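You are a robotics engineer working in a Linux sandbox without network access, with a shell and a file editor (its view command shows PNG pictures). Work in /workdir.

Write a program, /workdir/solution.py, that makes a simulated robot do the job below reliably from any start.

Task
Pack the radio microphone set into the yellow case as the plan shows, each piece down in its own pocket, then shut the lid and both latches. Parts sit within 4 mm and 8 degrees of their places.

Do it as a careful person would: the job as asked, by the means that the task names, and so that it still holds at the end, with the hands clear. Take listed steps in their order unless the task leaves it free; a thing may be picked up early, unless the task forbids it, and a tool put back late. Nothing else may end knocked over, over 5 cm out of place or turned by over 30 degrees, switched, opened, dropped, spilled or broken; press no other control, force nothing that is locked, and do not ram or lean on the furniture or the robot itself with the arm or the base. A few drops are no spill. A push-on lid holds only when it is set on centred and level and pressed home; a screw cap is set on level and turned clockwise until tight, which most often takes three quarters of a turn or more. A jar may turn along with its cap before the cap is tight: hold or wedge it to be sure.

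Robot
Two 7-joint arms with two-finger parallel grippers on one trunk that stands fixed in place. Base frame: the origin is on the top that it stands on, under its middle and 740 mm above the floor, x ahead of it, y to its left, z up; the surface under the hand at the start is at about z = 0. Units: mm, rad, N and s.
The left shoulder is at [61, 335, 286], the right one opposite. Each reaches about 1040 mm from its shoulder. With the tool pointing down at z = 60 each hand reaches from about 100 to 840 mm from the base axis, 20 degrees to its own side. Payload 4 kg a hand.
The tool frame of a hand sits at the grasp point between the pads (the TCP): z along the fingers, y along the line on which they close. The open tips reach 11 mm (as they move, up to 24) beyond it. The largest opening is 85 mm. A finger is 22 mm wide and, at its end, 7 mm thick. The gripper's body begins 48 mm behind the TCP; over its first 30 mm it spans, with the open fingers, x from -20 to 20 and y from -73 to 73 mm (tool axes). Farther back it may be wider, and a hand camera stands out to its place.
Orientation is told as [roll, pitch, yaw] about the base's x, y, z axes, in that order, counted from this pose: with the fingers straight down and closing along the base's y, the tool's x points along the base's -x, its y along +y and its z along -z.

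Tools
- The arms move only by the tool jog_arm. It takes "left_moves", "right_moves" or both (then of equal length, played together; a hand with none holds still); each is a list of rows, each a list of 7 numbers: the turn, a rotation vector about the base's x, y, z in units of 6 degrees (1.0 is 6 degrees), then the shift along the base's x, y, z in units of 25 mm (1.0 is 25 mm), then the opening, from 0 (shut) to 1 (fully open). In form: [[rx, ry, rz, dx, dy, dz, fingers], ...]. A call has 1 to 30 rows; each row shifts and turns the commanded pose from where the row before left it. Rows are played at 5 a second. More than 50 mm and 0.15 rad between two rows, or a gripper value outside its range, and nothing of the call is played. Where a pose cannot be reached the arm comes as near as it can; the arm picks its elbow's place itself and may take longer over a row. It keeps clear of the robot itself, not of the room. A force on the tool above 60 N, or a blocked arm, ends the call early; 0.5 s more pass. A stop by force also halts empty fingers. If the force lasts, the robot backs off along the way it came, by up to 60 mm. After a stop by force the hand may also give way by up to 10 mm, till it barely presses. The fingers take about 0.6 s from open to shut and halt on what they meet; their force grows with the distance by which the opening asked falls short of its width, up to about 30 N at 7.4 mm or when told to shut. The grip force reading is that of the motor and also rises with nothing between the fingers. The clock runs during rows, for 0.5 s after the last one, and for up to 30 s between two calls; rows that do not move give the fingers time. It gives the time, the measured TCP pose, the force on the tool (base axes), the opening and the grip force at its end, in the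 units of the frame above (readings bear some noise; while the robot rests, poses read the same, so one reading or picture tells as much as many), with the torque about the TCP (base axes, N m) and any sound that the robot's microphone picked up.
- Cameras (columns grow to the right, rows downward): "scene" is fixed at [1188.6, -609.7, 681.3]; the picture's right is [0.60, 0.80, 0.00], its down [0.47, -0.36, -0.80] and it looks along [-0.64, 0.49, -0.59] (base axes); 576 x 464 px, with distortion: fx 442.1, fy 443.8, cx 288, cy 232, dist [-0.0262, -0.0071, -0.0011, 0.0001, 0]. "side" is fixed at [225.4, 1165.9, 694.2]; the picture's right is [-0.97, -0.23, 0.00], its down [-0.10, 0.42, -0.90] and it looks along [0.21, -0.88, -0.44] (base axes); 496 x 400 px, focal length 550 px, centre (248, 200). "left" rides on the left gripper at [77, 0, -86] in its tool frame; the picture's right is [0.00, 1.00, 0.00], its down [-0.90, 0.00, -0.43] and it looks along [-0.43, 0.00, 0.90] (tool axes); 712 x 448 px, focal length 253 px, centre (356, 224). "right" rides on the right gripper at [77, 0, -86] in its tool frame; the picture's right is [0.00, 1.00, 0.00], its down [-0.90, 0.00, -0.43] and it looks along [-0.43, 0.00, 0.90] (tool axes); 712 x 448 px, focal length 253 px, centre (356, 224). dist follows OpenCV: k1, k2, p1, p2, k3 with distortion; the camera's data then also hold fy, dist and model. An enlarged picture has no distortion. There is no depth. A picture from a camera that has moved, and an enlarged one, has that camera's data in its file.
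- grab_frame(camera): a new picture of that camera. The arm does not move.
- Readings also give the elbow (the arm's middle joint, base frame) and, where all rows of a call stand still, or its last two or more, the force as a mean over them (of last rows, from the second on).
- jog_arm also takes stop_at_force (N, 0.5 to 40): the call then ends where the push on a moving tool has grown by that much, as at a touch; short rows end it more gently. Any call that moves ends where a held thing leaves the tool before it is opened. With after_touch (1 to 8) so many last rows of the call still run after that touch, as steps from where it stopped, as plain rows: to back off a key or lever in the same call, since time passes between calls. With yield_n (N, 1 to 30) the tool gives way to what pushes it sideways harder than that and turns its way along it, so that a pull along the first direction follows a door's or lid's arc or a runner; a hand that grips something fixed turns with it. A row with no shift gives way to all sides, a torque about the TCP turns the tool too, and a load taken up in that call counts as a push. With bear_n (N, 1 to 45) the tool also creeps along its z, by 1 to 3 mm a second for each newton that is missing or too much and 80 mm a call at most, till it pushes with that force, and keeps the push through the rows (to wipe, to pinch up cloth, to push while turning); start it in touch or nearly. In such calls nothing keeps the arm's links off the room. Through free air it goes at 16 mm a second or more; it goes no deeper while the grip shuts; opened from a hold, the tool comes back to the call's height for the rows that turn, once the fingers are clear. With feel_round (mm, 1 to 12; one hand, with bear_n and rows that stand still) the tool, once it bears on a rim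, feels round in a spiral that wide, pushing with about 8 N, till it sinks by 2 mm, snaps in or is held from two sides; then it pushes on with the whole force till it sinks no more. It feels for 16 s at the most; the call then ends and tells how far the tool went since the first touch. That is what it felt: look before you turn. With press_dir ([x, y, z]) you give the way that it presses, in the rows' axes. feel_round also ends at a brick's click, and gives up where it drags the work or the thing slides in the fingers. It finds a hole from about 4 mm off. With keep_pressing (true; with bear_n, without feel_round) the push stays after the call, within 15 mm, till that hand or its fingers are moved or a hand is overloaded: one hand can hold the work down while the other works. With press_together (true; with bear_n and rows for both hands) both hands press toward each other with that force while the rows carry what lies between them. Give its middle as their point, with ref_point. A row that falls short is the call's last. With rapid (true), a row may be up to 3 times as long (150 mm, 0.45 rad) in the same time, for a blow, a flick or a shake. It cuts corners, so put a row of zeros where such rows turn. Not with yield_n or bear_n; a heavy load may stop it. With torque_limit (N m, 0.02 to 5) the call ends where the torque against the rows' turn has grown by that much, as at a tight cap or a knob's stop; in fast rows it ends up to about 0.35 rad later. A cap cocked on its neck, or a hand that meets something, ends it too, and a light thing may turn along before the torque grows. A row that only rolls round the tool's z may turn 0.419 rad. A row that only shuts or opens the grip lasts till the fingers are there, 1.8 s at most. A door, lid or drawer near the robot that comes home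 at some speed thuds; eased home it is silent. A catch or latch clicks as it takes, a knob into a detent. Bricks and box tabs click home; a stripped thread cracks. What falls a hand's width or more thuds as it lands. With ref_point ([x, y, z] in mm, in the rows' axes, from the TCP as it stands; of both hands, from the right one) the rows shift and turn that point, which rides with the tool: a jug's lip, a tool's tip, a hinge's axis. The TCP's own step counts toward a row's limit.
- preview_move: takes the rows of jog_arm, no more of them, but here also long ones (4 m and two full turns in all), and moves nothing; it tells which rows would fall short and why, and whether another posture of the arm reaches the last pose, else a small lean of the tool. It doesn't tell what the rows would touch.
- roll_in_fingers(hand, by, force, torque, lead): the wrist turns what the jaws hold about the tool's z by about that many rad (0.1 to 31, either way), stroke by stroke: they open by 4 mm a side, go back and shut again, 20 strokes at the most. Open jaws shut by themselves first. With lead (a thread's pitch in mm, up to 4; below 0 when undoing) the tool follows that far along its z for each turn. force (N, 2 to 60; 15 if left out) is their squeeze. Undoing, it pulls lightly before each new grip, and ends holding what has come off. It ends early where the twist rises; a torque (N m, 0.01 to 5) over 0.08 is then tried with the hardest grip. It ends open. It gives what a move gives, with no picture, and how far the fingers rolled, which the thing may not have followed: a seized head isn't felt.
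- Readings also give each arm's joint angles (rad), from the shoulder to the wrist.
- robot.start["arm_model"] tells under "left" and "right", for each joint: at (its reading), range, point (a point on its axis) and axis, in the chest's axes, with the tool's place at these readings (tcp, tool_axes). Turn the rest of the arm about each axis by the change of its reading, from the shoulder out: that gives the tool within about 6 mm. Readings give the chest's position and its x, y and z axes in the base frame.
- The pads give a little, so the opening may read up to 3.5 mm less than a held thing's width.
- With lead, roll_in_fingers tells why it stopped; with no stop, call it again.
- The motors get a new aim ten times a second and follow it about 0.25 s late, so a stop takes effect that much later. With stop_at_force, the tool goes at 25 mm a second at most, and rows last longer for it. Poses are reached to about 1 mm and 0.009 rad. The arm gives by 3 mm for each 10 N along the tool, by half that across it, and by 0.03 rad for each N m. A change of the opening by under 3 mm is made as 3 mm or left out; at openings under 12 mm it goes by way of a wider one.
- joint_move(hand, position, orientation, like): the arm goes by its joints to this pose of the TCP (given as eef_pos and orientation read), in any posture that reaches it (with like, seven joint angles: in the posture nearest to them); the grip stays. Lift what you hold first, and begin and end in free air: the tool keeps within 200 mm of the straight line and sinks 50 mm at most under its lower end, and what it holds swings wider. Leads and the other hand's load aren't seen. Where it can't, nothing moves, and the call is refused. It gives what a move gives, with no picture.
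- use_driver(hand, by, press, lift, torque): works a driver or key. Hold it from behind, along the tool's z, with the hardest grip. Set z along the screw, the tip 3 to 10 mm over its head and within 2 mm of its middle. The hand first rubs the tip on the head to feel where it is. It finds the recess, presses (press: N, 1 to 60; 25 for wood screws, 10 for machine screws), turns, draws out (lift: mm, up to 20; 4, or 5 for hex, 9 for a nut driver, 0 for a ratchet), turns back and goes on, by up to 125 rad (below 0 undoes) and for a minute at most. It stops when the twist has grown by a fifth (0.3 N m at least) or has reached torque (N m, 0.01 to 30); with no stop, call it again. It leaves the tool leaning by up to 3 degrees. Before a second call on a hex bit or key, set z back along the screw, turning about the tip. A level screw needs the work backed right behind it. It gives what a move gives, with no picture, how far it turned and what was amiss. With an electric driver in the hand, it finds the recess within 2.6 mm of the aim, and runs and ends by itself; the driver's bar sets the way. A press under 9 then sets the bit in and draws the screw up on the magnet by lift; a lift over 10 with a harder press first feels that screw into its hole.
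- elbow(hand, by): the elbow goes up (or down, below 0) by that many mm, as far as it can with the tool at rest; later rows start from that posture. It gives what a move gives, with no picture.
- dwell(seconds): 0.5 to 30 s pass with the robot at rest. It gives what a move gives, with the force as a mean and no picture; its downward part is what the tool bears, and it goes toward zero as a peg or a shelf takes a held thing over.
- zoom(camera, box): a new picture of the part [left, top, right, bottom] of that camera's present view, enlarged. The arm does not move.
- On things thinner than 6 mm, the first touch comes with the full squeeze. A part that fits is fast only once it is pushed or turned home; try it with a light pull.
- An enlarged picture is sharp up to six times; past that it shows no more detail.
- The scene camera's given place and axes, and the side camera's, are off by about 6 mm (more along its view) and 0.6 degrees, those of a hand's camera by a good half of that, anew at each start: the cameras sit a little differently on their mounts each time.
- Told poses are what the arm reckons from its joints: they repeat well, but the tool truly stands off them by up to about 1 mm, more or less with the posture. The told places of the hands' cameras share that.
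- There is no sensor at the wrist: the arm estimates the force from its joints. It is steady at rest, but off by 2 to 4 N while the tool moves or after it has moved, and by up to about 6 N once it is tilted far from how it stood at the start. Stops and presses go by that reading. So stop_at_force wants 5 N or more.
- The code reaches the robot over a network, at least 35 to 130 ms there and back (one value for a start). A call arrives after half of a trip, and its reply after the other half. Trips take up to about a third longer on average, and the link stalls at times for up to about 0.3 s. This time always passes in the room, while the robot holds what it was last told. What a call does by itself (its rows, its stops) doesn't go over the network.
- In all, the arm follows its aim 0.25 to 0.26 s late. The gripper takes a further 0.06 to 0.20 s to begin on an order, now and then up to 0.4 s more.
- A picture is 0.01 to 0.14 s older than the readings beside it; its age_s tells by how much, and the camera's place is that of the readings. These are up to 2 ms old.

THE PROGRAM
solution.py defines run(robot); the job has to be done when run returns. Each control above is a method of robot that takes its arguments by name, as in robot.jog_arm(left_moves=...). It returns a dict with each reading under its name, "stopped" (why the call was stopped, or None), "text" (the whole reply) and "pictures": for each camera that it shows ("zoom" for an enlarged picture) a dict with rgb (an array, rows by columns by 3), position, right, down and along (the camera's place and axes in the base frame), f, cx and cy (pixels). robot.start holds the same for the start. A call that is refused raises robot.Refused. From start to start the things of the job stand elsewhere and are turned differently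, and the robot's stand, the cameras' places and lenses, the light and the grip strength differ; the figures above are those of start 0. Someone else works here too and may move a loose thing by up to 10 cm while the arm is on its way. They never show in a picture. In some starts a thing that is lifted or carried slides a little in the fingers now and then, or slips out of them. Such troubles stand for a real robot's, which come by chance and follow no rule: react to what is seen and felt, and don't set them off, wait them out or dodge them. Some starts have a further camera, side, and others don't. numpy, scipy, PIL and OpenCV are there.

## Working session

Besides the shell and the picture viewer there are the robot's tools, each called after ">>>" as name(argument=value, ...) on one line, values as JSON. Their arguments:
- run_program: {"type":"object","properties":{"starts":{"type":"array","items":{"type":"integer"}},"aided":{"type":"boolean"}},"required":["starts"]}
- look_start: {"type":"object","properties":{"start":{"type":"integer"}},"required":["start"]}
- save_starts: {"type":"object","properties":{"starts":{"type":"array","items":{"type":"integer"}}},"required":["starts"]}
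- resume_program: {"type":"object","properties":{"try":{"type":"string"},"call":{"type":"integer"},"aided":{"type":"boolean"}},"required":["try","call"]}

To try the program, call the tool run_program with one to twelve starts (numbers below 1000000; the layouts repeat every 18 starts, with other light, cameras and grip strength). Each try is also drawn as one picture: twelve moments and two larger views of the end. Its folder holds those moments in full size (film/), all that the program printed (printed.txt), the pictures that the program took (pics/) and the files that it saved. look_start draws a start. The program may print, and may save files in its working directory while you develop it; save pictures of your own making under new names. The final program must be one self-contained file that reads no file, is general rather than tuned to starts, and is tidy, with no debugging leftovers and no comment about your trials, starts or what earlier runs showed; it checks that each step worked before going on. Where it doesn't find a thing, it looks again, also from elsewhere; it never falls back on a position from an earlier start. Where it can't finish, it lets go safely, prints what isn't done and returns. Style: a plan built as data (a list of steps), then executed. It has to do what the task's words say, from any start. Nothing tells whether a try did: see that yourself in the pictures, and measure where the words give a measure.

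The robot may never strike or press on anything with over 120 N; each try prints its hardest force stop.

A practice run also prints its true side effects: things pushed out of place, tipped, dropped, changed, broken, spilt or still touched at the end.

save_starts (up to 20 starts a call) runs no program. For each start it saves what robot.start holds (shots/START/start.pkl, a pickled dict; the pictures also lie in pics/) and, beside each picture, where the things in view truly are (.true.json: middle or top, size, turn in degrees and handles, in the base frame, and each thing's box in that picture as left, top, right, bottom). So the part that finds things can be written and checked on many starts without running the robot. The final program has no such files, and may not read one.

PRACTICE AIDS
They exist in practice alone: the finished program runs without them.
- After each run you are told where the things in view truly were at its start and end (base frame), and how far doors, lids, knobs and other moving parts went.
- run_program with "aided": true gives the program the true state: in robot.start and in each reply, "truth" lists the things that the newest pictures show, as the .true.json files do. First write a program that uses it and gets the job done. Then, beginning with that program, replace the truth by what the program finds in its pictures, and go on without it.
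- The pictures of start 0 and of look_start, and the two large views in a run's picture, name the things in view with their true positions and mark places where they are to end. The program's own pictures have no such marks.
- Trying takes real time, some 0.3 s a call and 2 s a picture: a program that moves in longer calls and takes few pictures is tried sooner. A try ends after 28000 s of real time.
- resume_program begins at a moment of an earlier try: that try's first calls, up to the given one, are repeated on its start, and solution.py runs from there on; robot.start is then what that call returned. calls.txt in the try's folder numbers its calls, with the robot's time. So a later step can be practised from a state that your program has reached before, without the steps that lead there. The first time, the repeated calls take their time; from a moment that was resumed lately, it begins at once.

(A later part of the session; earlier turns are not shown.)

>>> resume_program(try="011_start4", call=85, aided=true)

```text
start 4: the program ran to its end; ended at 207 s after 11 calls; force stops 0; side effects: none; picture: runs/012_start4/film.png
truly, at the start (base frame, mm): yellow case middle [391.0, -94.0, 31.0], turned 134.0 degrees; radio receiver middle [643.0, -338.0, 32.0], turned 126.0 degrees; mains adapter middle [-40.0, 157.0, 28.0], turned -146.0 degrees; lapel tin middle [146.0, -9.0, 26.0], turned 7.0 degrees; red belt pack middle [234.0, 83.0, 33.0], turned 49.0 degrees; blue belt pack middle [736.0, -270.0, 33.0], turned 108.0 degrees; spare cell middle [636.0, -83.0, 29.0], turned -63.0 degrees; spare cell middle [100.0, 135.0, 29.0], turned 142.0 degrees; windshield middle [503.0, -358.0, 30.0], turned 1.0 degrees; windshield middle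 [176.0, 164.0, 30.0], turned -52.0 degrees; red vocal microphone middle [761.0, -183.0, 19.0], turned -45.0 degrees; blue vocal microphone middle [323.0, 233.0, 19.0], turned 132.0 degrees; yellow case lid middle [260.0, -221.0, 183.0], turned to 100.0 degrees (shut 0.0, open 100.0); yellow case right latch middle [442.0, 96.0, 23.0], turned to 70.0 degrees (shut 0.0, open 70.0); yellow case left latch middle [582.0, -47.0, 23.0], turned to 70.0 degrees (shut 0.0, open 70.0); packing plan middle [442.0, -584.0, 133.0], turned 137.0 degrees
truly, at the end (base frame, mm): yellow case middle [391.0, -94.0, 31.0], turned 134.0 degrees; radio receiver middle [643.0, -338.0, 32.0], turned 126.0 degrees; mains adapter middle [-40.0, 157.0, 28.0], turned -146.0 degrees; lapel tin middle [146.0, -9.0, 26.0], turned 7.0 degrees; red belt pack middle [234.0, 83.0, 33.0], turned 49.0 degrees; blue belt pack middle [736.0, -270.0, 33.0], turned 108.0 degrees; spare cell middle [636.0, -83.0, 29.0], turned -63.0 degrees; spare cell middle [100.0, 135.0, 29.0], turned 142.0 degrees; windshield middle [503.0, -358.0, 30.0], turned 1.0 degrees; windshield middle [176.0, 164.0, 30.0], turned -52.0 degrees; red vocal microphone middle [761.0, -183.0, 19.0], turned -45.0 degrees; blue vocal microphone middle [323.0, 233.0, 19.0], turned 132.0 degrees; yellow case left latch middle [582.0, -47.0, 23.0], turned to 70.0 degrees (shut 0.0, open 70.0); packing plan middle [442.0, -584.0, 133.0], turned 137.0 degrees; yellow case lid middle [260.0, -221.0, 183.0], turned to 100.0 degrees (shut 0.0, open 100.0); yellow case right latch middle [442.0, 96.0, 23.0], turned to 70.0 degrees (shut 0.0, open 70.0)
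truly, parts that move: yellow case lid turns from 0 (shut) to 100 (open) degrees: 100 at the start, 100 to 100 on the way, 100 at the end; yellow case right latch turns from 0 (shut) to 70 (open) degrees: 70 at the start, 70 to 70 on the way, 70 at the end; yellow case left latch turns from 0 (shut) to 70 (open) degrees: 70 at the start, 70 to 70 on the way, 70 at the end
Traceback (most recent call last):
  File "solution.py", line 1988, in run
    _run(_R(robot))
    ~~~~^^^^^^^^^^^
  File "solution.py", line 1920, in run
    for p in POCKETS: j.pack(p)
                      ~~~~~~^^^
  File "solution.py", line 1714, in pack
    self.take(*chosen)
    ~~~~~~~~~^^^^^^^^^
  File "solution.py", line 1973, in g
    try: r=f(*a,**k)
           ~^^^^^^^^
  File "solution.py", line 1628, in take
    raise Setback(f"the fingers touched something at the {piece.kind.name}")
<run_path>.Setback: the fingers touched something at the red microphone
```

```bash
cd /workdir && ls && ls src dev runs && wc -l src/*.py && tail -30 runs/012_start4/log.txt
```

```text
dev
out
pics
runs
shots
solution.py
src
start0
dev:
base.py
build.py
debug.py
ex1.py
ex2.py
ex3.py
ex4.py
ex5.py
ex6.py
ex7.py
k1.py
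kin0.py
lib.py
m1.py
m2.py
m3.py
m4.py
m5.py
m6.py
m7.py
mont.py
only_survey.py
show.py
show2.py
sub.py
summ.py
t1.py
t2.py
t3.py
t4.py
tools.py
v1.py
v2.py
v3.py
v4.py
v5.py
v6.py
v7.py
v8.py
vis.py
watches.py
x1.py

runs:
002_start7
003_start4
004_start4
005_start4
006_start4
007_start0
008_start0
009_start0
010_start0
010_start12
011_start4
012_start4

src:
0_head.py
a_geometry.py
b_things.py
c_arm.py
d_grasps.py
e_pictures.py
f_outlines.py
g_finding.py
h_hand.py
i_workplace.py
j_packing.py
k_closing.py
z_plan.py
    9 src/0_head.py
  174 src/a_geometry.py
  144 src/b_things.py
  206 src/c_arm.py
  135 src/d_grasps.py
  237 src/e_pictures.py
  175 src/f_outlines.py
  151 src/g_finding.py
  129 src/h_hand.py
  208 src/i_workplace.py
  142 src/j_packing.py
  144 src/k_closing.py
   37 src/z_plan.py
 1891 total
[86 184s] survey  
[86 184s] choose red microphone left [ 764. -184.  114.] [  -0.   37. -225.] w30.0 twist 0.0 tcost 0.0 legs 1 
[91 200s] review   #0 True [('phone', '[ 0.8 -1.3  0. ] 0.2')] 
[94 204s] feel   short 4.8 [-0.9  1.4 -4.5] F [0.8 0.4 2.1] 
[96 207s] take SETBACK the fingers touched something at the red microphone
[96 207s] END cpu 1 pics 1
```

```bash
cd /workdir && cat src/0_head.py src/a_geometry.py src/b_things.py src/c_arm.py
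```

```text
"""Packs the radio microphone set into the yellow case, then shuts the lid and both latches."""

import itertools
from collections import namedtuple

import cv2
import numpy as np
from PIL import Image, ImageDraw, ImageFont
from scipy.spatial.transform import Rotation
# ---------------------------------------------------------------- geometry

DOWN = np.diag([-1.0, 1.0, -1.0])       # the tool's axes at orientation [0, 0, 0]
UP = np.array([0.0, 0.0, 1.0])
LENS = np.array([77.0, 0.0, -86.0])     # a hand camera's place in its tool frame
FULL_OPENING = 85.0


def turn(roll=0.0, pitch=0.0, yaw=0.0):
    return Rotation.from_euler("xyz", [roll, pitch, yaw]).as_matrix()


def spin(vector):
    return Rotation.from_rotvec(vector).as_matrix()


def wrap(angle):
    return (angle + np.pi) % (2 * np.pi) - np.pi


def unit(vector):
    return vector / np.maximum(np.linalg.norm(vector, axis=-1, keepdims=True), 1e-9)


class Frame:
    """A rigid placement; calling it maps local points to the outer frame."""

    def __init__(self, origin=(0, 0, 0), axes=None):
        self.origin = np.array(origin, float)
        self.axes = np.eye(3) if axes is None else np.array(axes, float)

    @staticmethod
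    def flat(x, y, yaw, z=0.0):
        return Frame((x, y, z), turn(yaw=yaw))

    @staticmethod
    def of_tool(pose):
        return Frame(pose[:3], turn(*pose[3:]) @ DOWN)

    def __call__(self, points):
        return np.asarray(points, float) @ self.axes.T + self.origin

    def __matmul__(self, inner):
        return Frame(self(inner.origin), self.axes @ inner.axes)

    def inverse(self):
        return Frame(-self.origin @ self.axes, self.axes.T)

    def local(self, points):
        return (np.asarray(points, float) - self.origin) @ self.axes

    def shifted(self, shift):
        return Frame(self.origin + shift, self.axes)

    @property
    def yaw(self):
        return np.arctan2(self.axes[1, 0], self.axes[0, 0])

    def tool_pose(self, near_yaw=0.0):
        """[x, y, z, roll, pitch, yaw] of a tool in this frame."""
        roll, pitch, yaw = Rotation.from_matrix(self.axes @ DOWN).as_euler("xyz")
        return np.r_[self.origin, roll, pitch, near_yaw + wrap(yaw - near_yaw)]


def shifted(pose, shift):
    return np.r_[pose[:3] + shift, pose[3:]]


def tool_axes(poses):
    return Rotation.from_euler("xyz", poses[:, 3:]).as_matrix() @ DOWN


def between(poses, stride=20.0, swing=0.1):
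    """Closely spaced poses along straight legs through the given ones."""
    out = [np.array(poses[:1], float)]
    for a, b in zip(poses, poses[1:]):
        count = max(np.linalg.norm(b[:3] - a[:3]) / stride, np.abs(b[3:] - a[3:]).sum() / swing, 1)
        out.append(np.linspace(a, b, int(np.ceil(count)) + 1)[1:])
    return np.concatenate(out)


Solid = namedtuple("Solid", "name frame half round")


def block(name, frame, low, high, round=False):
    """A box, or an upright cylinder, between two corners in a frame."""
    low, high = np.array(low, float), np.array(high, float)
    return Solid(name, frame @ Frame((low + high) / 2), (high - low) / 2, round)


def rod(name, a, b, radius):
    """A cylinder between two points."""
    a, b = np.array(a, float), np.array(b, float)
    along = unit(b - a)
    across = unit(np.cross(along, np.eye(3)[np.argmin(np.abs(along))]))
    frame = Frame((a + b) / 2, np.c_[across, np.cross(along, across), along])
    return Solid(name, frame, np.array([radius, radius, np.linalg.norm(b - a) / 2]), True)


class Solids:
    """A set of obstacles that answers distance and line-of-sight questions."""

    def __init__(self, solids):
        self.solids = list(solids)
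        self.centre = np.array([s.frame.origin for s in self.solids], np.float32).reshape(-1, 3)
        self.axes = np.array([s.frame.axes for s in self.solids], np.float32).reshape(-1, 3, 3)
        self.half = np.array([s.half for s in self.solids], np.float32).reshape(-1, 3)
        self.extent = np.einsum("mij,mj->mi", np.abs(self.axes), self.half)

    def clearance(self, centres, radii, far=40.0):
        """The least gap to each set of spheres (sets, spheres, 3), up to `far`."""
        points = centres.reshape(-1, 3).astype(np.float32)
        radii = np.broadcast_to(radii, centres.shape[:2]).ravel().astype(np.float32)
        x, y, z = np.ascontiguousarray(points.T)
        reach = radii + np.float32(far)
        gaps = np.full(len(points), far, np.float32)
        for solid, centre, axes, half, extent in zip(self.solids, self.centre, self.axes, self.half, self.extent):
            near = np.flatnonzero((np.abs(z - centre[2]) - extent[2] < reach) & (np.abs(x - centre[0]) - extent[0] < reach)
                                  & (np.abs(y - centre[1]) - extent[1] < reach))
            if len(near):
                local = np.abs((points[near] - centre) @ axes)
                if solid.round:
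                    local[:, :2] = np.hypot(local[:, :1], local[:, 1:2]) * np.float32([1, 0])
                over = local - half
                gap = np.linalg.norm(np.maximum(over, 0), axis=1) + np.minimum(over.max(1), 0)
                gaps[near] = np.minimum(gaps[near], gap - radii[near])
        return gaps.reshape(centres.shape[:2]).min(1)

    def hide(self, eye, points, spare=1.5):
        """Which points are out of sight from the eye."""
        start = np.einsum("mi,mij->mj", eye - self.centre, self.axes)
        way = np.einsum("ni,mij->nmj", points - eye, self.axes) + 1e-9
        one, two = (-self.half - start) / way, (self.half - start) / way
        enter, leave = np.minimum(one, two).max(2), np.maximum(one, two).min(2)
        limit = 1 - spare / np.linalg.norm(points - eye, axis=1)
        return ((enter < leave) & (leave > 0) & (enter < limit[:, None])).any(1)


def tip_reach(opening):
    """How far the finger tips reach beyond the TCP at an opening."""
    return np.sqrt(57.5 ** 2 - (opening / 2 - 5.7) ** 2) - 33.0


def chain(a, b, radius, count):
    return np.c_[np.linspace(a, b, count), np.full(count, radius)]


def hand_spheres(opening):
    """Spheres (x, y, z, radius) in the tool frame that fill the gripper, its camera and the wrist."""
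    half, tip = opening / 2, tip_reach(opening)
    crank = np.radians(33.3) - np.arcsin((half - 5.7) / 57.5)
    knuckle = np.array([0, 30.6 + 31.7 * np.cos(crank), -83.5 + 31.7 * np.sin(crank)])
    heel = np.array([0, half + 25.5, tip - 51])
    quarter = np.concatenate([
        chain((7.7, half + 3.5, tip - 3.3), (7.7, half + 3.5, tip - 35), 3.7, 8),
        chain((4, half + 7, tip - 21), (5, half + 8, tip - 33), 5.5, 3),
        chain((11, half + 9, tip - 43), heel + (11, 0, 2), 7.5, 3),
        chain(heel + (11, 3, -6), knuckle + (11, 0, 0), 8, 4),
        chain((13, half + 6, tip - 52), (13, 13, -77), 7, 4),
        chain((5, 45, -82), (5, 28, -84), 12, 2),
    ])
    fingers = np.concatenate([quarter * (sx, sy, 1, 1) for sx in (1, -1) for sy in (1, -1)])
    tips = np.array([(0, side * (half + 3.5), tip - 3.5, 3.7) for side in (1, -1)])
    body = np.concatenate([
        chain((0, -17, -82), (0, 17, -82), 22, 3),
        chain((0, 0, -110), (0, 0, -130), 40, 2),
        chain((0, 0, -160), (0, 0, -310), 43, 7),
        chain((-40, 0, -94), (-40, 0, -112), 17, 2),
        chain((82, 0, -97), (82, 0, -97), 20, 1),
        chain((62, 0, -110), (45, 0, -120), 11, 2),
        chain((66, -34, -150), (66, 34, -150), 17, 5),
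        chain((42, -32, -150), (42, 32, -150), 17, 2),
    ])
    return np.concatenate([fingers, tips, body])
# ---------------------------------------------------------------- the set, the case, the plan and the stand
# Case frame: origin on the table under the case's middle, x along the hinge, -y toward the latches.
# Piece frame: origin in the piece's middle, z up and x along its print (a microphone's head at +x).

FOAM_TOP, POCKET_FLOOR, CHANNEL_FLOOR, RIM = 46.0, 26.0, 39.0, 62.0
LID_OPEN, LATCH_OPEN = np.radians(100), np.radians(70)
LID_DEPTH = 48.0
SHEET_LEAN = np.radians(60.5)
MIC_RADIUS = 15.0

Kind = namedtuple("Kind", "name form size tint bevel label text")
RECEIVER = Kind("receiver", "box", (140, 42, 64), "pale", 3.0, None, "RECEIVER")
ADAPTER = Kind("mains adapter", "box", (70, 36, 56), "pale", 3.0, None, "12 V")
RED_PACK = Kind("red belt pack", "box", (58, 22, 66), "red", 2.6, (46.4, 13.6), "PACK 1")
BLUE_PACK = Kind("blue belt pack", "box", (58, 22, 66), "blue", 2.6, (46.4, 13.6), "PACK 2")
CELL = Kind("spare cell", "box", (36, 20, 58), "green", 2.4, (28.8, 12.4), "3.7 V")
TIN = Kind("lapel tin", "round", (42, 42, 52), "gold", 0.0, (28.5, 14), "LAPEL")
WINDSHIELD = Kind("windshield", "round", (42, 42, 60), "orange", 0.0, None, None)
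RED_MIC = Kind("red microphone", "mic", (202, 48, 42), "red", 0.0, None, None)
BLUE_MIC = Kind("blue microphone", "mic", (202, 48, 42), "blue", 0.0, None, None)
THE_SET = [RED_MIC, BLUE_MIC, RED_PACK, BLUE_PACK, CELL, CELL, WINDSHIELD, WINDSHIELD, RECEIVER, ADAPTER, TIN]

Pocket = namedtuple("Pocket", "name kinds x y yaw")
POCKETS = [
    Pocket("rear microphone pocket", (RED_MIC, BLUE_MIC), -41.1, -30.2, np.pi),
    Pocket("front microphone pocket", (BLUE_MIC, RED_MIC), 41.1, -84.2, 0.0),
    Pocket("right windshield pocket", (WINDSHIELD,), 118.2, -30.2, 0.0),
    Pocket("left windshield pocket", (WINDSHIELD,), -118.2, -84.2, 0.0),
    Pocket("adapter pocket", (ADAPTER,), 46.1, 76.0, 0.0),
    Pocket("tin pocket", (TIN,), 120.3, 76.0, 0.0),
    Pocket("receiver pocket", (RECEIVER,), -75.2, 76.0, 0.0),
    Pocket("outer cell pocket", (CELL,), 108.3, 22.0, 0.0),
    Pocket("inner cell pocket", (CELL,), 42.1, 22.0, 0.0),
    Pocket("outer belt pack pocket", (RED_PACK, BLUE_PACK), -112.2, 22.0, 0.0),
    Pocket("inner belt pack pocket", (BLUE_PACK, RED_PACK), -34.1, 22.0, 0.0),
]


def seat(pocket):
    """Where a piece sits in its pocket, in the case frame."""
    kind = pocket.kinds[0]
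    height = CHANNEL_FLOOR + MIC_RADIUS if kind.form == "mic" else POCKET_FLOOR + kind.size[2] / 2
    return Frame.flat(pocket.x, pocket.y, pocket.yaw, height)


def on_table(kind, x, y, yaw):
    """The frame of a piece that rests on the table the right way up."""
    if kind.form == "mic":
        return Frame((x, y, 19.0), turn(pitch=-0.039, yaw=yaw))
    return Frame.flat(x, y, yaw, kind.size[2] / 2)


class Piece:
    def __init__(self, kind, frame):
        self.kind, self.frame = kind, frame
        self.pocket = self.seat = None

    def solids(self):
        name, half = self.kind.name, np.array(self.kind.size) / 2
        if self.kind.form == "mic":
            return [rod(name, *self.frame([(x0, 0, 0), (x1, 0, 0)]), radius)
                    for x0, x1, radius in ((-101, 49, MIC_RADIUS), (49, 61, 24), (61, 101, 20))]
        return [block(name, self.frame, -half, half, self.kind.form == "round")]

    def skin(self):
        """Small spheres spread over the piece, in its own frame."""
        spheres = []
        for solid in Piece(self.kind, Frame()).solids():
            grid = np.array(list(itertools.product(*(np.linspace(-1, 1, int(half // 12) + 2) for half in solid.half))))
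            if solid.round:
                grid[:, :2] /= np.maximum(np.linalg.norm(grid[:, :2], axis=1, keepdims=True), 1)
            spheres.append(np.c_[solid.frame(grid * (solid.half - 3)), np.full(len(grid), 3.0)])
        return np.concatenate(spheres)


def lid_frame(angle):
    return Frame((0, 125, RIM), turn(roll=-angle))


def latch_frame(x, angle):
    return Frame((x, -131, 22), turn(roll=angle))


class Case:
    def __init__(self, frame):
        self.frame = frame
        self.lid = LID_OPEN
        self.latches = {100.0: LATCH_OPEN, -100.0: LATCH_OPEN}

    def solids(self):
        base, lid = self.frame, self.frame @ lid_frame(self.lid)
        out = [block("foam", base, (-165, -125, 0), (165, 125, FOAM_TOP - 2)),
               block("lid", lid, (-168, -253, 33), (168, 0, LID_DEPTH + 4)),
               block("lid", lid, (-125, -257, 0), (125, -250, 16)),
               block("tab", lid, (-35, -278, 22), (35, -250, 30))]
        for x0, y0, x1, y1 in ((-165, -125, 165, -118), (-165, 118, 165, 125), (-165, -125, -158, 125), (158, -125, 165, 125)):
            out.append(block("wall", base, (x0, y0, 0), (x1, y1, RIM)))
            out.append(block("lid", lid, (x0, y0 - 125, 0), (x1, y1 - 125, LID_DEPTH)))
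        for x, angle in self.latches.items():
            out.append(block("latch", base @ latch_frame(x, angle), (-18, -25, 0), (18, 3, 60)))
            out.append(block("ribs", base, (x - 28, -137, 0), (x + 28, -125, RIM)))
        return out


def sheet_frame(board):
    """The plan's sheet: origin in the middle of its lower edge, y up its face."""
    return board @ Frame((0, -96.5, 0), turn(roll=SHEET_LEAN))


def on_sheet(points):
    """Where the plan draws points of the case, in the board's frame."""
    return sheet_frame(Frame())(np.asarray(points, float) * (1.09, 0.92, 0) + (0, 150, 0))


def board_solids(board):
    return [block("plan", sheet_frame(board), (-213, 0, -12), (213, 303, 3)),
            block("plan", board, (-213, -20, 0), (213, 100, 130)),
            block("plan", board, (-213, 30, 0), (213, 70, 240))]


TABLE = block("table", Frame(), (-2000, -2000, -100), (2000, 2000, 0))
MAST = [rod("mast", (-10, 0, 0), (-10, 0, 120), 50),
        block("mast", Frame(), (-112, -27, 98), (82, 27, 122)),
        rod("mast", (0, 0, 120), (-170, 0, 900), 24)]


class Scene:
    """What is known of the things on the table."""

    def __init__(self):
        self.case = self.board = None
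        self.pieces = []
        self.clutter = []

    def solids(self, without=None):
        out = [TABLE, *MAST, *self.clutter]
        out += self.case.solids() if self.case else []
        out += board_solids(self.board) if self.board else []
        for piece in self.pieces:
            if piece.pocket:
                piece.frame = self.case.frame @ piece.seat
            if piece is not without:
                out += piece.solids()
        return out
# ---------------------------------------------------------------- arms and routes

WRIST = 310.0                                                       # from the TCP back to the wrist
JOINT_SPARE = np.array([0.15, 0.1, 0.15, 0.05, 0.15, 0.06, 0.12])   # kept from the ends of the joints' ranges
ELBOW_BEND = 0.3                                                    # the least bend of a stretched arm
LINK_RADIUS = 47.0
ROUTE_GAP, LINK_GAP = 22.0, 10.0

Route = namedtuple("Route", "poses joints")


class Arm:
    """An arm's kinematics, and how its controller follows a path of the tool."""

    def __init__(self, side, start):
        model = start["arm_model"][side]
        chest = Frame(start["chest position"], np.transpose(start["chest axes"]))
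        self.at = np.array(model["at"])
        self.points = chest(model["point"])
        self.hinges = unit(np.array(model["axis"]) @ chest.axes.T)
        self.tool = chest @ Frame(model["tcp"], np.transpose(model["tool_axes"]))
        self.low, self.high = np.transpose(model["range"]) + np.outer([1, -1], JOINT_SPARE)
        self.low[3] = ELBOW_BEND
        self.skew = np.cross(np.eye(3), self.hinges[:, None])
        self.square = self.skew @ self.skew
        self.shoulder = np.r_[self.points[0, :2], self.points[1, 2]]
        self.upper, self.fore = np.linalg.norm(np.diff(self.points[1::2], axis=0), axis=1)
        self.base = rod("arm base", self.shoulder * (1, 1, 0), self.shoulder + 50 * UP, 48)
        self.swing = np.sign(self.hinges[0, 2])                      # the first joint's sense about z
        self.twist = -np.sign(self.hinges[6] @ self.tool.axes[:, 2])  # the last joint's, with the fingers down

    def forward(self, joints):
        """The joints' points and axes, the TCP and the tool's axes."""
        change = (joints - self.at)[:, None, None]
        turns = np.eye(3) + np.sin(change) * self.skew + (1 - np.cos(change)) * self.square
        total = np.empty((8, 3, 3))
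        total[0] = np.eye(3)
        for i in range(7):
            np.dot(total[i], turns[i], out=total[i + 1])
        links = np.diff(np.r_[np.zeros((1, 3)), self.points, self.tool.origin[None]], axis=0)
        points = np.cumsum(np.einsum("nij,nj->ni", total, links), axis=0)
        return points[:7], np.einsum("nij,nj->ni", total[:7], self.hinges), points[7], total[7] @ self.tool.axes

    def correction(self, joints, origin, axes):
        """The least change of the joints toward a tool frame, the error before it, and the free motions."""
        points, hinges, tcp, now = self.forward(joints)
        off = axes @ now.T
        error = np.r_[(origin - tcp) / 300, (off - off.T)[[2, 0, 1], [1, 2, 0]] / 2]
        lever = (tcp - points) / 300
        sweep = hinges[:, [1, 2, 0]] * lever[:, [2, 0, 1]] - hinges[:, [2, 0, 1]] * lever[:, [1, 2, 0]]
        jacobian = np.r_[sweep.T, hinges.T]
        inverse = np.linalg.solve(jacobian @ jacobian.T + 3e-4 * np.eye(6), jacobian).T
        return inverse @ error, np.linalg.norm(error), np.eye(7) - inverse @ jacobian

    def follow(self, joints, poses):
        """The joint angles along closely spaced poses, or None where the arm cannot keep to them."""
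        low, high = np.minimum(self.low, joints - 0.02), np.maximum(self.high, joints + 0.02)
        track = []
        for origin, axes in zip(poses[:, :3], tool_axes(poses)):
            change, error, _ = self.correction(joints, origin, axes)
            joints = joints + change
            if error > 0.2 or np.abs(change).max() > 0.35 or (joints < low).any() or (joints > high).any():
                return None
            track.append(joints)
        return np.array(track)

    def bearing(self, pose):
        return np.arctan2(*(self.wrist(pose) - self.shoulder)[1::-1])

    def wrist(self, pose):
        return pose[:3] - WRIST * Frame.of_tool(pose).axes[:, 2]

    def elbow_up(self, poses):
        """Elbows and wrists at poses with the elbow on top, the arm's stretch, and whether the joints allow it."""
        fingers = tool_axes(poses)[:, :, 2]
        wrists = poses[:, :3] - WRIST * fingers
        stretch = np.linalg.norm(wrists - self.shoulder, axis=1)
        along = unit(wrists - self.shoulder)
        foot = (self.upper ** 2 - self.fore ** 2 + stretch ** 2) / (2 * stretch)
        rise = np.sqrt(np.maximum(self.upper ** 2 - foot ** 2, 0))
        elbows = self.shoulder + foot[:, None] * along + rise[:, None] * unit(UP - along[:, 2:] * along)
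        bend = np.arccos(np.clip((unit(elbows - self.shoulder) * unit(wrists - elbows)).sum(1), -1, 1))
        nod = np.arccos(np.clip((unit(wrists - elbows) * fingers).sum(1), -1, 1))
        return elbows, wrists, stretch, (bend > self.low[3] + 0.03) & (bend < self.high[3] - 0.03) & (nod < self.high[5] - 0.02)

    def posture(self, pose):
        """The joint angles with the elbow on top for a pose, or None."""
        bearing, frame = self.bearing(pose), Frame.of_tool(pose)
        for last in (0.0, 2.1, -2.1):
            joints = np.array([self.swing * bearing, 0.5, 0, 1.4, 0, 1.2, last])
            if np.trace(self.forward(joints)[3].T @ frame.axes) < 0.5:
                continue
            for step in range(40):
                change, error, free = self.correction(joints, frame.origin, frame.axes)
                if step < 32:
                    change = change + free @ (0.4 * np.array([self.swing * bearing - joints[0], 0, -joints[2], 0, 0, 0, 0]))
                joints = joints + change * min(1, 0.4 / max(np.abs(change).max(), 1e-9))
            joints[::2] = wrap(joints[::2])
            if error < 0.01 and (joints > self.low).all() and (joints < self.high).all():
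                return joints
        return None

    def solids(self, joints, opening):
        """The whole arm as an obstacle."""
        points, _, tcp, axes = self.forward(joints)
        tool = Frame(tcp, axes)
        corners = [points[1], points[3], points[5], tool((0, 0, -100))]
        links = [rod("arm", a - 30 * unit(b - a), b + 30 * unit(b - a), 50) for a, b in zip(corners, corners[1:])]
        return [self.base, *links,
                block("arm", tool, (-20, -opening / 2 - 14, -45), (20, opening / 2 + 14, tip_reach(opening))),
                block("arm", tool, (-22, -76, -100), (22, 76, -20)),
                block("arm", tool, (0, -52, -170), (103, 52, -76))]


class Space:
    """The room that one arm has to move in."""

    def __init__(self, arm, solids):
        self.arm = arm
        self.for_links = Solids(solids)
        self.for_hand = Solids([*solids, arm.base])

    def gaps(self, poses, spheres):
        """The clearance of spheres that ride on the tool, at each pose."""
        centres = np.einsum("nij,kj->nki", tool_axes(poses), spheres[:, :3]) + poses[:, None, :3]
        return self.for_hand.clearance(centres, spheres[:, 3])

    def link_gaps(self, elbows, wrists):
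        share = np.linspace(0, 1, 13)[:, None]
        upper = self.arm.shoulder + share[3:] * (elbows - self.arm.shoulder)[:, None]
        fore = elbows[:, None] + share[1:] * (wrists - elbows)[:, None]
        return self.for_links.clearance(np.concatenate([upper, fore], axis=1), LINK_RADIUS)

    def arm_gaps(self, poses):
        """The links' clearance at poses with the elbow on top (below 0 where out of reach), and the stretch."""
        elbows, wrists, stretch, allowed = self.arm.elbow_up(poses)
        return np.where(allowed, self.link_gaps(elbows, wrists), -1.0), stretch

    def trace(self, joints, poses):
        """The joint angles after straight legs through poses, or None if the arm jams or its links hit something."""
        track = self.arm.follow(joints, between(poses))
        if track is None:
            return None
        points = np.array([self.arm.forward(q)[0] for q in np.r_[track[:-1:2], track[-1:]]])
        gaps = self.link_gaps(points[:, 3], points[:, 5])
        return track[-1] if gaps.min() >= min(LINK_GAP, gaps[0] - 1) else None

    def free(self, poses, spheres):
        """Whether the hand keeps well clear on the way; near the ends it may be as close as it is there."""
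        way = between(poses)
        gaps = self.arm_gaps(way)[0]
        if gaps.min() < min(LINK_GAP, gaps[0] - 1):
            return False
        gaps = self.gaps(way, spheres)
        run = np.r_[0, np.cumsum(np.linalg.norm(np.diff(way[:, :3], axis=0), axis=1))]
        need = np.minimum(ROUTE_GAP, np.minimum(gaps[0] - 2 + 0.08 * run, gaps[-1] - 2 + 0.08 * (run[-1] - run)))
        return gaps[-1] > 0 and (gaps >= need).all()

    def windings(self, joints, start, goal):
        """The goal with each yaw that the wrist can turn to from here."""
        swing = self.arm.bearing(goal) - self.arm.bearing(start)
        turns = sorted(wrap(goal[5] - start[5]) + 2 * np.pi * np.arange(-1, 2), key=abs)
        return [np.r_[goal[:5], start[5] + by] for by in turns
                if abs(joints[6] + self.arm.twist * (by - swing)) < np.pi + 0.4]

    def ways(self, start, goal, loaded, count):
        """Lists of corner poses from start to goal: plain ones first, then detours, short and low ones first."""
        def raised(pose, height, along_tool=False):
            way = unit(self.arm.wrist(pose) - pose[:3]) if along_tool else UP
            return shifted(pose, way * max(height - pose[2], 0) / way[2])

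        def effort(poses):
            poses = np.array(poses)
            return np.linalg.norm(np.diff(poses[:, :3], axis=0), axis=1).sum() + loaded * 2 * poses[:, 2].max()

        top = max(start[2], goal[2])
        found = [[start, raised(start, h), raised(goal, h), goal] for h in (top, top + 50, 250, 390) if h >= top]
        dice = np.random.default_rng(0)
        for _ in range(count):
            height = dice.uniform(min(start[2], goal[2], 200), 420)
            a, b = (raised(pose, height * dice.choice([1, 1, 0.7, 0]), dice.random() < 0.5) for pose in (start, goal))
            shares = np.sort(dice.uniform(0.1, 0.9, dice.integers(1, 3)))
            aside = dice.normal(0, 130, 2)
            vias = []
            for share, turned in zip(shares, np.sort(np.clip(shares + dice.normal(0, 0.4, len(shares)), 0, 1))):
                via = np.r_[a[:2] + share * (b[:2] - a[:2]) + aside + dice.normal(0, 70, 2), height, a[3:] + turned * (b[3:] - a[3:])]
                if not loaded:
                    via[3:5] *= dice.integers(2)
                vias.append(via)
            found.append([start, a, *vias, b, goal])
        return [[start, goal]] + sorted(found, key=effort)

    def route(self, joints, start, goal, spheres, loaded=False, detours=150):
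        """A clear way that the arm can follow, or None."""
        goals = self.windings(joints, start, goal)
        patience = 10
        for options in zip(*(self.ways(start, end, loaded, detours) for end in goals)):
            for poses in options:
                if self.free(poses, spheres):
                    arrival = self.trace(joints, poses)
                    if arrival is not None:
                        return Route(poses[1:], arrival)
                    patience -= 1
                    if not patience:
                        return None
        return None
```

```bash
cd /workdir && cat src/d_grasps.py src/h_hand.py
```

```text
# ---------------------------------------------------------------- choosing how to take and place a piece

HOVER = 75.0            # how far above its grasp the hand looks at a piece, and how far it lifts it
CARRY_BOTTOM = 104.0    # the height of a carried piece's underside over the case
LET_GO = 8.0            # how much wider than the piece the fingers open where they set it down
TILTS = np.radians([0, 12, -12, 24, -24, 35, -35, 45, -45])

Grasp = namedtuple("Grasp", "frame width twist cost")   # the closing fingers turn the piece by twist
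Target = namedtuple("Target", "frame floor cost")       # the finger tips have to stay above floor
Transfer = namedtuple("Transfer", "hand piece grasp target opening rise")


def grasp_at(centre, heading, tilt, width, below):
    """The tool frame whose pads straddle a point and reach that far below it."""
    axes = turn(pitch=tilt, yaw=heading) @ DOWN
    beyond = (below - 11 * abs(np.sin(tilt))) / np.cos(tilt)
    return Frame(centre - axes[:, 2] * (tip_reach(width) - beyond), axes)


def grasps(piece, awkward):
    """The ways to take a piece from above, in its own frame; awkward ones turn it on the table first."""
    kind = piece.kind
    length, width, height = kind.size
    twists = (0,)
    if kind.form == "mic":
        centre, below, sides = (15, 0, 0), 6, [(0, 2 * MIC_RADIUS, 0), (180, 2 * MIC_RADIUS, 0)]
    elif kind.form == "round":
        centre, below = (0, 0, height / 2 - (23 if kind is WINDSHIELD else 12)), 11
        sides = [(heading, width, 0) for heading in range(0, 360, 30)]
    else:
        centre, below, sides = (0, 0, height / 2 - 13), 13, [(0, width, 0), (180, width, 0)]
        sides += [(90, length, 2.5), (270, length, 2.5)] if length <= 70 else []
        twists = (20, -20, 35, -35) if awkward else (0,)
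    return [Grasp(grasp_at(np.array(centre, float), np.radians(heading), tilt, span, below + 3 * abs(tilt) * (kind.form != "mic")),
                  span, np.radians(twist), cost + (tilt / 0.3) ** 2 + abs(twist) / 8)
            for heading, span, cost in sides for tilt in TILTS for twist in twists if not (twist and span > width)]


def seats(case, pocket):
    """The ways a piece fits its pocket; its print reads as on the plan where that can be done."""
    kind = pocket.kinds[0]
    step = {"mic": 360, "box": 180, "round": 90}[kind.form]
    return [Target(case @ seat(pocket) @ Frame.flat(0, 0, np.radians(angle)), FOAM_TOP + 1, 9.0 * bool(angle and kind.text))
            for angle in range(0, 360, step)]


def taking(piece, grasp):
    """The tool's pose at which it takes a piece."""
    return (piece.frame @ Frame.flat(0, 0, grasp.twist) @ grasp.frame).tool_pose()


def putting(target, tool, width):
    """The tool's pose at which it lets a piece go; tool is its frame in the piece's."""
    frame = target.frame @ tool
    tips = frame([(x, 0, tip_reach(width)) for x in (-11, 11)])
    return shifted(frame.tool_pose(), UP * max(0, target.floor - tips[:, 2].min()))


def over(pose, kind, target):
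    """The pose above a place at which a carried piece clears everything in the case."""
    return shifted(pose, UP * (CARRY_BOTTOM - target.frame.origin[2] + kind.size[2] / 2))


def crowding(gap, least):
    return np.where(gap < least, np.inf, 12 / (np.abs(gap) + 1))


def stroke_costs(space, strokes, opening, least):
    """What straight strokes (from, to) cost in closeness and reach; infinite where there is no room."""
    share = np.array([0, 0.12, 0.3, 0.55, 1])[:, None]
    poses = np.concatenate([a + share * (b - a) for a, b in strokes])
    hand = space.gaps(poses, hand_spheres(opening)).reshape(len(strokes), -1).min(1)
    links, stretch = (part.reshape(len(strokes), -1) for part in space.arm_gaps(poses))
    strain = np.maximum(stretch.max(1) - 680, 0) / 20 + np.maximum(300 - stretch.min(1), 0) / 20
    return crowding(hand, least) + 4 * crowding(links.min(1), LINK_GAP + 2) + strain


def transfers(hand, solids, piece, targets, awkward=False):
    """(cost, transfer) for each way in which the hand has room to take the piece and to set it down."""
    arm, space = hand.arm, Space(hand.arm, solids)
    own, skin = Solids(piece.solids()), piece.skin()
    found = []
    for grasp in grasps(piece, awkward):
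        take = taking(piece, grasp)
        if not space.arm.elbow_up(take[None])[3][0]:
            continue
        turned = (piece.frame @ Frame.flat(0, 0, grasp.twist))(skin[:, :3])
        rises = [UP] + ([unit(arm.wrist(take) - take[:3]) / np.cos(take[4])] if abs(take[4]) > 0.1 else [])
        takes = []
        for rise, spare in itertools.product(rises, (28, 15)):
            span = (grasp.width + 22 * abs(np.sin(grasp.twist))) / np.cos(grasp.twist)
            opening = min(span + spare, FULL_OPENING)
            spheres = hand_spheres(opening)
            touch = own.clearance(Frame.of_tool(take)(spheres[:, :3]) + np.outer([0, 12, 25], rise)[:, None], spheres[:, 3])
            lifted = space.for_hand.clearance(turned + np.outer([12, 30, 50, HOVER], rise)[:, None], skin[:, 3])
            if touch.min() > 1 and (lifted.min() > 4 or rise is UP and not grasp.twist):
                cost = stroke_costs(space, [(take, shifted(take, HOVER * rise))], opening, 3)[0]
                takes.append((cost + 20 / spare + (rise is not UP), opening, rise))
        takes = sorted((option for option in takes if option[0] < np.inf), key=lambda option: option[0])
        if not takes:
            continue
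        puts = [putting(target, grasp.frame, grasp.width) for target in targets]
        strokes = [(put, over(put, piece.kind, target)) for put, target in zip(puts, targets)]
        for target, put, cost in zip(targets, puts, stroke_costs(space, strokes, grasp.width + LET_GO, 1.5)):
            cost += grasp.cost + target.cost + np.linalg.norm(take[:3] - arm.shoulder) / 250 + np.linalg.norm(take[:3] - put[:3]) / 100
            if cost < np.inf:
                found.append((cost + takes[0][0], Transfer(hand, piece, grasp, target, *takes[0][1:])))
    return found


def load_spheres(piece, held, opening):
    """The hand with a piece in it; held is the piece's frame in the tool's."""
    skin = piece.skin()
    return np.r_[hand_spheres(opening), np.c_[held(skin[:, :3]), skin[:, 3]]]


def rehearse(transfer, solids):
    """The route to the piece, if the arm can go through the whole transfer from where it is."""
    hand, piece, grasp = transfer[:3]
    before, after = Space(hand.arm, solids + piece.solids()), Space(hand.arm, solids)
    lift = HOVER * transfer.rise
    way_in = before.route(hand.joints, hand.aim, shifted(taking(piece, grasp), lift), hand_spheres(transfer.opening))
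    if way_in is None:
        return None
    hover = way_in.poses[-1]
    joints = after.trace(way_in.joints, [hover, shifted(hover, -lift), hover])
    if joints is None:
        return None
    put = putting(transfer.target, grasp.frame, grasp.width)
    carry = after.route(joints, hover, over(put, piece.kind, transfer.target),
                        load_spheres(piece, grasp.frame.inverse(), grasp.width), loaded=True)
    if carry is None:
        return None
    above = carry.poses[-1]
    return None if after.trace(carry.joints, [above, np.r_[put[:3], above[3:]], above]) is None else way_in
# ---------------------------------------------------------------- the hands

ROW_SHIFT, ROW_TURN, MOST_ROWS = 46.0, 0.14, 30
TOUCH = 8.0     # the growth of force that counts as a touch


class Setback(Exception):
    """Something did not go as it should; the step can be tried anew."""


def eased(a, b, stride):
    """Poses from a to b, one for each row, that start and end slowly."""
    turned = Rotation.from_euler("xyz", [a[3:], (a[3:] + b[3:]) / 2])
    swing = max(np.linalg.norm(b[3:] - a[3:]), 2 * (turned[1] * turned[0].inv()).magnitude())
    count = int(np.ceil(max(1.5 * np.linalg.norm(b[:3] - a[:3]) / stride, 1.7 * swing / ROW_TURN, 1)))
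    share = np.arange(1, count + 1) / count
    return a + np.outer(share ** 2 * (3 - 2 * share), b - a)


class Hand:
    """One arm with its gripper and camera; aim is the commanded pose, pose the measured one."""

    def __init__(self, robot, side):
        self.robot, self.side = robot, side
        self.arm = Arm(side, robot.start)
        self.aim = np.zeros(6)
        self.read(robot.start)
        self.aim, self.grip, self.mount = self.pose, FULL_OPENING, Frame()
        self.load = self.held = None    # the piece in the fingers, and its frame in the tool's
        self.holding = False            # whether it bears on the lid
        self.first_picture = self.picture(robot.start["pictures"][side])
        self.lens = self.tool.inverse() @ self.first_picture.told
        self.field = cv2.erode(self.first_picture.open_view(), np.ones((31, 31), np.uint8))
        self.park = np.r_[self.arm.shoulder + (200, 270 * np.sign(self.arm.shoulder[1]), 100), 0, 0, 0]
        self.park[5] = wrap(self.arm.bearing(self.park) + np.pi)
        self.parked = self.arm.solids(self.arm.posture(self.park), FULL_OPENING)

    def read(self, reply):
        side = self.side
        self.tool = Frame.of_tool(np.r_[reply[f"{side}_eef_pos"], reply[f"{side}_orientation"]])
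        self.pose = self.tool.tool_pose(self.aim[5])
        self.joints = np.array(reply[f"{side}_joint angles"])
        self.opening = reply[f"{side}_opening"]
        self.force = np.array(reply[f"{side}_contact_force"])
        self.stopped, self.heard = reply.get("stopped"), str(reply.get("heard"))

    def play(self, poses, **options):
        """Runs one row for each pose; False if the robot stopped on the way."""
        for first in range(0, len(poses), MOST_ROWS):
            part = np.r_[self.aim[None], poses[first:first + MOST_ROWS]]
            turns = Rotation.from_euler("xyz", part[:, 3:])
            rows = np.c_[(turns[1:] * turns[:-1].inv()).as_rotvec() / np.radians(6), np.diff(part[:, :3], axis=0) / 25,
                         np.full(len(part) - 1, self.grip / FULL_OPENING)]
            reply = self.robot.jog_arm(**{f"{self.side}_moves": rows.tolist()}, **options)
            self.aim = part[-1]
            self.read(reply)
            if self.stopped:
                self.aim = self.pose
                return False
        return True

    def near(self, pose):
        """The pose with the yaw that lies nearest to the hand's."""
        return np.r_[pose[:5], self.aim[5] + wrap(pose[5] - self.aim[5])]

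    def off(self, pose):
        """How far the tool stands from a pose, counting a turn as it shows 100 mm away."""
        return np.linalg.norm((self.pose - pose) * (1, 1, 1, 100, 100, 100))

    def go(self, *poses, stride=ROW_SHIFT, within=2.0):
        """Moves through free air along straight legs."""
        legs = [(a, b) for a, b in zip((self.aim, *poses), poses) if np.abs(b - a).max() > 1e-6]
        through = not legs or self.play(np.concatenate([eased(a, b, stride) for a, b in legs]))
        if through and self.off(poses[-1]) > within:
            self.aim = self.pose
            through = self.play(eased(self.aim, poses[-1], stride))
        if not through or self.off(poses[-1]) > 5:
            self.aim = self.pose
            raise Setback(f"the {self.side} hand did not get through: {self.stopped or 'it fell short'}")

    def feel(self, pose, force=TOUCH):
        """Moves slowly toward a pose till the hand touches something; gives how far short it ended."""
        self.play(between([self.aim, pose], stride=5.0)[1:], stop_at_force=force)
        return np.linalg.norm(self.pose[:3] - pose[:3])

    def fingers(self, opening):
        self.grip = float(np.clip(opening, 0, FULL_OPENING))
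        self.play([self.aim])

    def jump(self, pose):
        """Goes to a pose by the joints, into the posture with the elbow on top; False if it cannot."""
        like = self.arm.posture(pose)
        try:
            reply = self.robot.joint_move(hand=self.side, position=pose[:3].tolist(), orientation=wrap(pose[3:]).tolist(),
                                          like=like.tolist())
        except self.robot.Refused:
            return False
        self.aim = pose
        self.read(reply)
        self.aim = self.pose
        return self.off(pose) < 10 and np.abs(self.joints - like).max() < 0.8

    def eye(self, pose):
        return Frame.of_tool(pose) @ self.lens @ self.mount

    def picture(self, shot):
        return Picture(shot, self.mount, self.tool, self.opening)

    def look(self, centre=None, radius=0.0):
        """A new picture; given a ball, one that is enlarged to show it."""
        wide = self.first_picture
        if centre is not None:
            corners = np.array(list(itertools.product((-1, 1), repeat=3))) * (radius, radius, 0.4 * radius)
            pixels = wide.pixels(self.eye(self.pose).local(centre) + corners)
            half = wide.size / 2 * np.clip((np.ptp(pixels, axis=0) / wide.size).max(), 1 / 6, 1)
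            if half[0] < 0.4 * wide.size[0]:
                middle = np.clip((pixels.min(0) + pixels.max(0)) / 2, half, wide.size - half)
                box = np.r_[middle - half, middle + half].tolist()
                return self.picture(self.robot.zoom(camera=self.side, box=box)["pictures"]["zoom"])
        return self.picture(self.robot.grab_frame(camera=self.side)["pictures"][self.side])

    def shares(self, pose, points, facing, near, blockers):
        """How well (0 to 1) the camera shows each point from a pose; it shows best from within near."""
        eye = self.eye(pose)
        seen = eye.local(points)
        shares = (seen[:, 2] > 60) * sample(self.field, self.first_picture.pixels(seen))
        shares *= np.clip(near / np.linalg.norm(seen, axis=1), 0, 1) ** 2 * np.clip((unit(eye.origin - points) @ facing - 0.5) / 0.3, 0, 1)
        shares[shares > 0] *= ~blockers.hide(eye.origin, points[shares > 0])
        return shares
```

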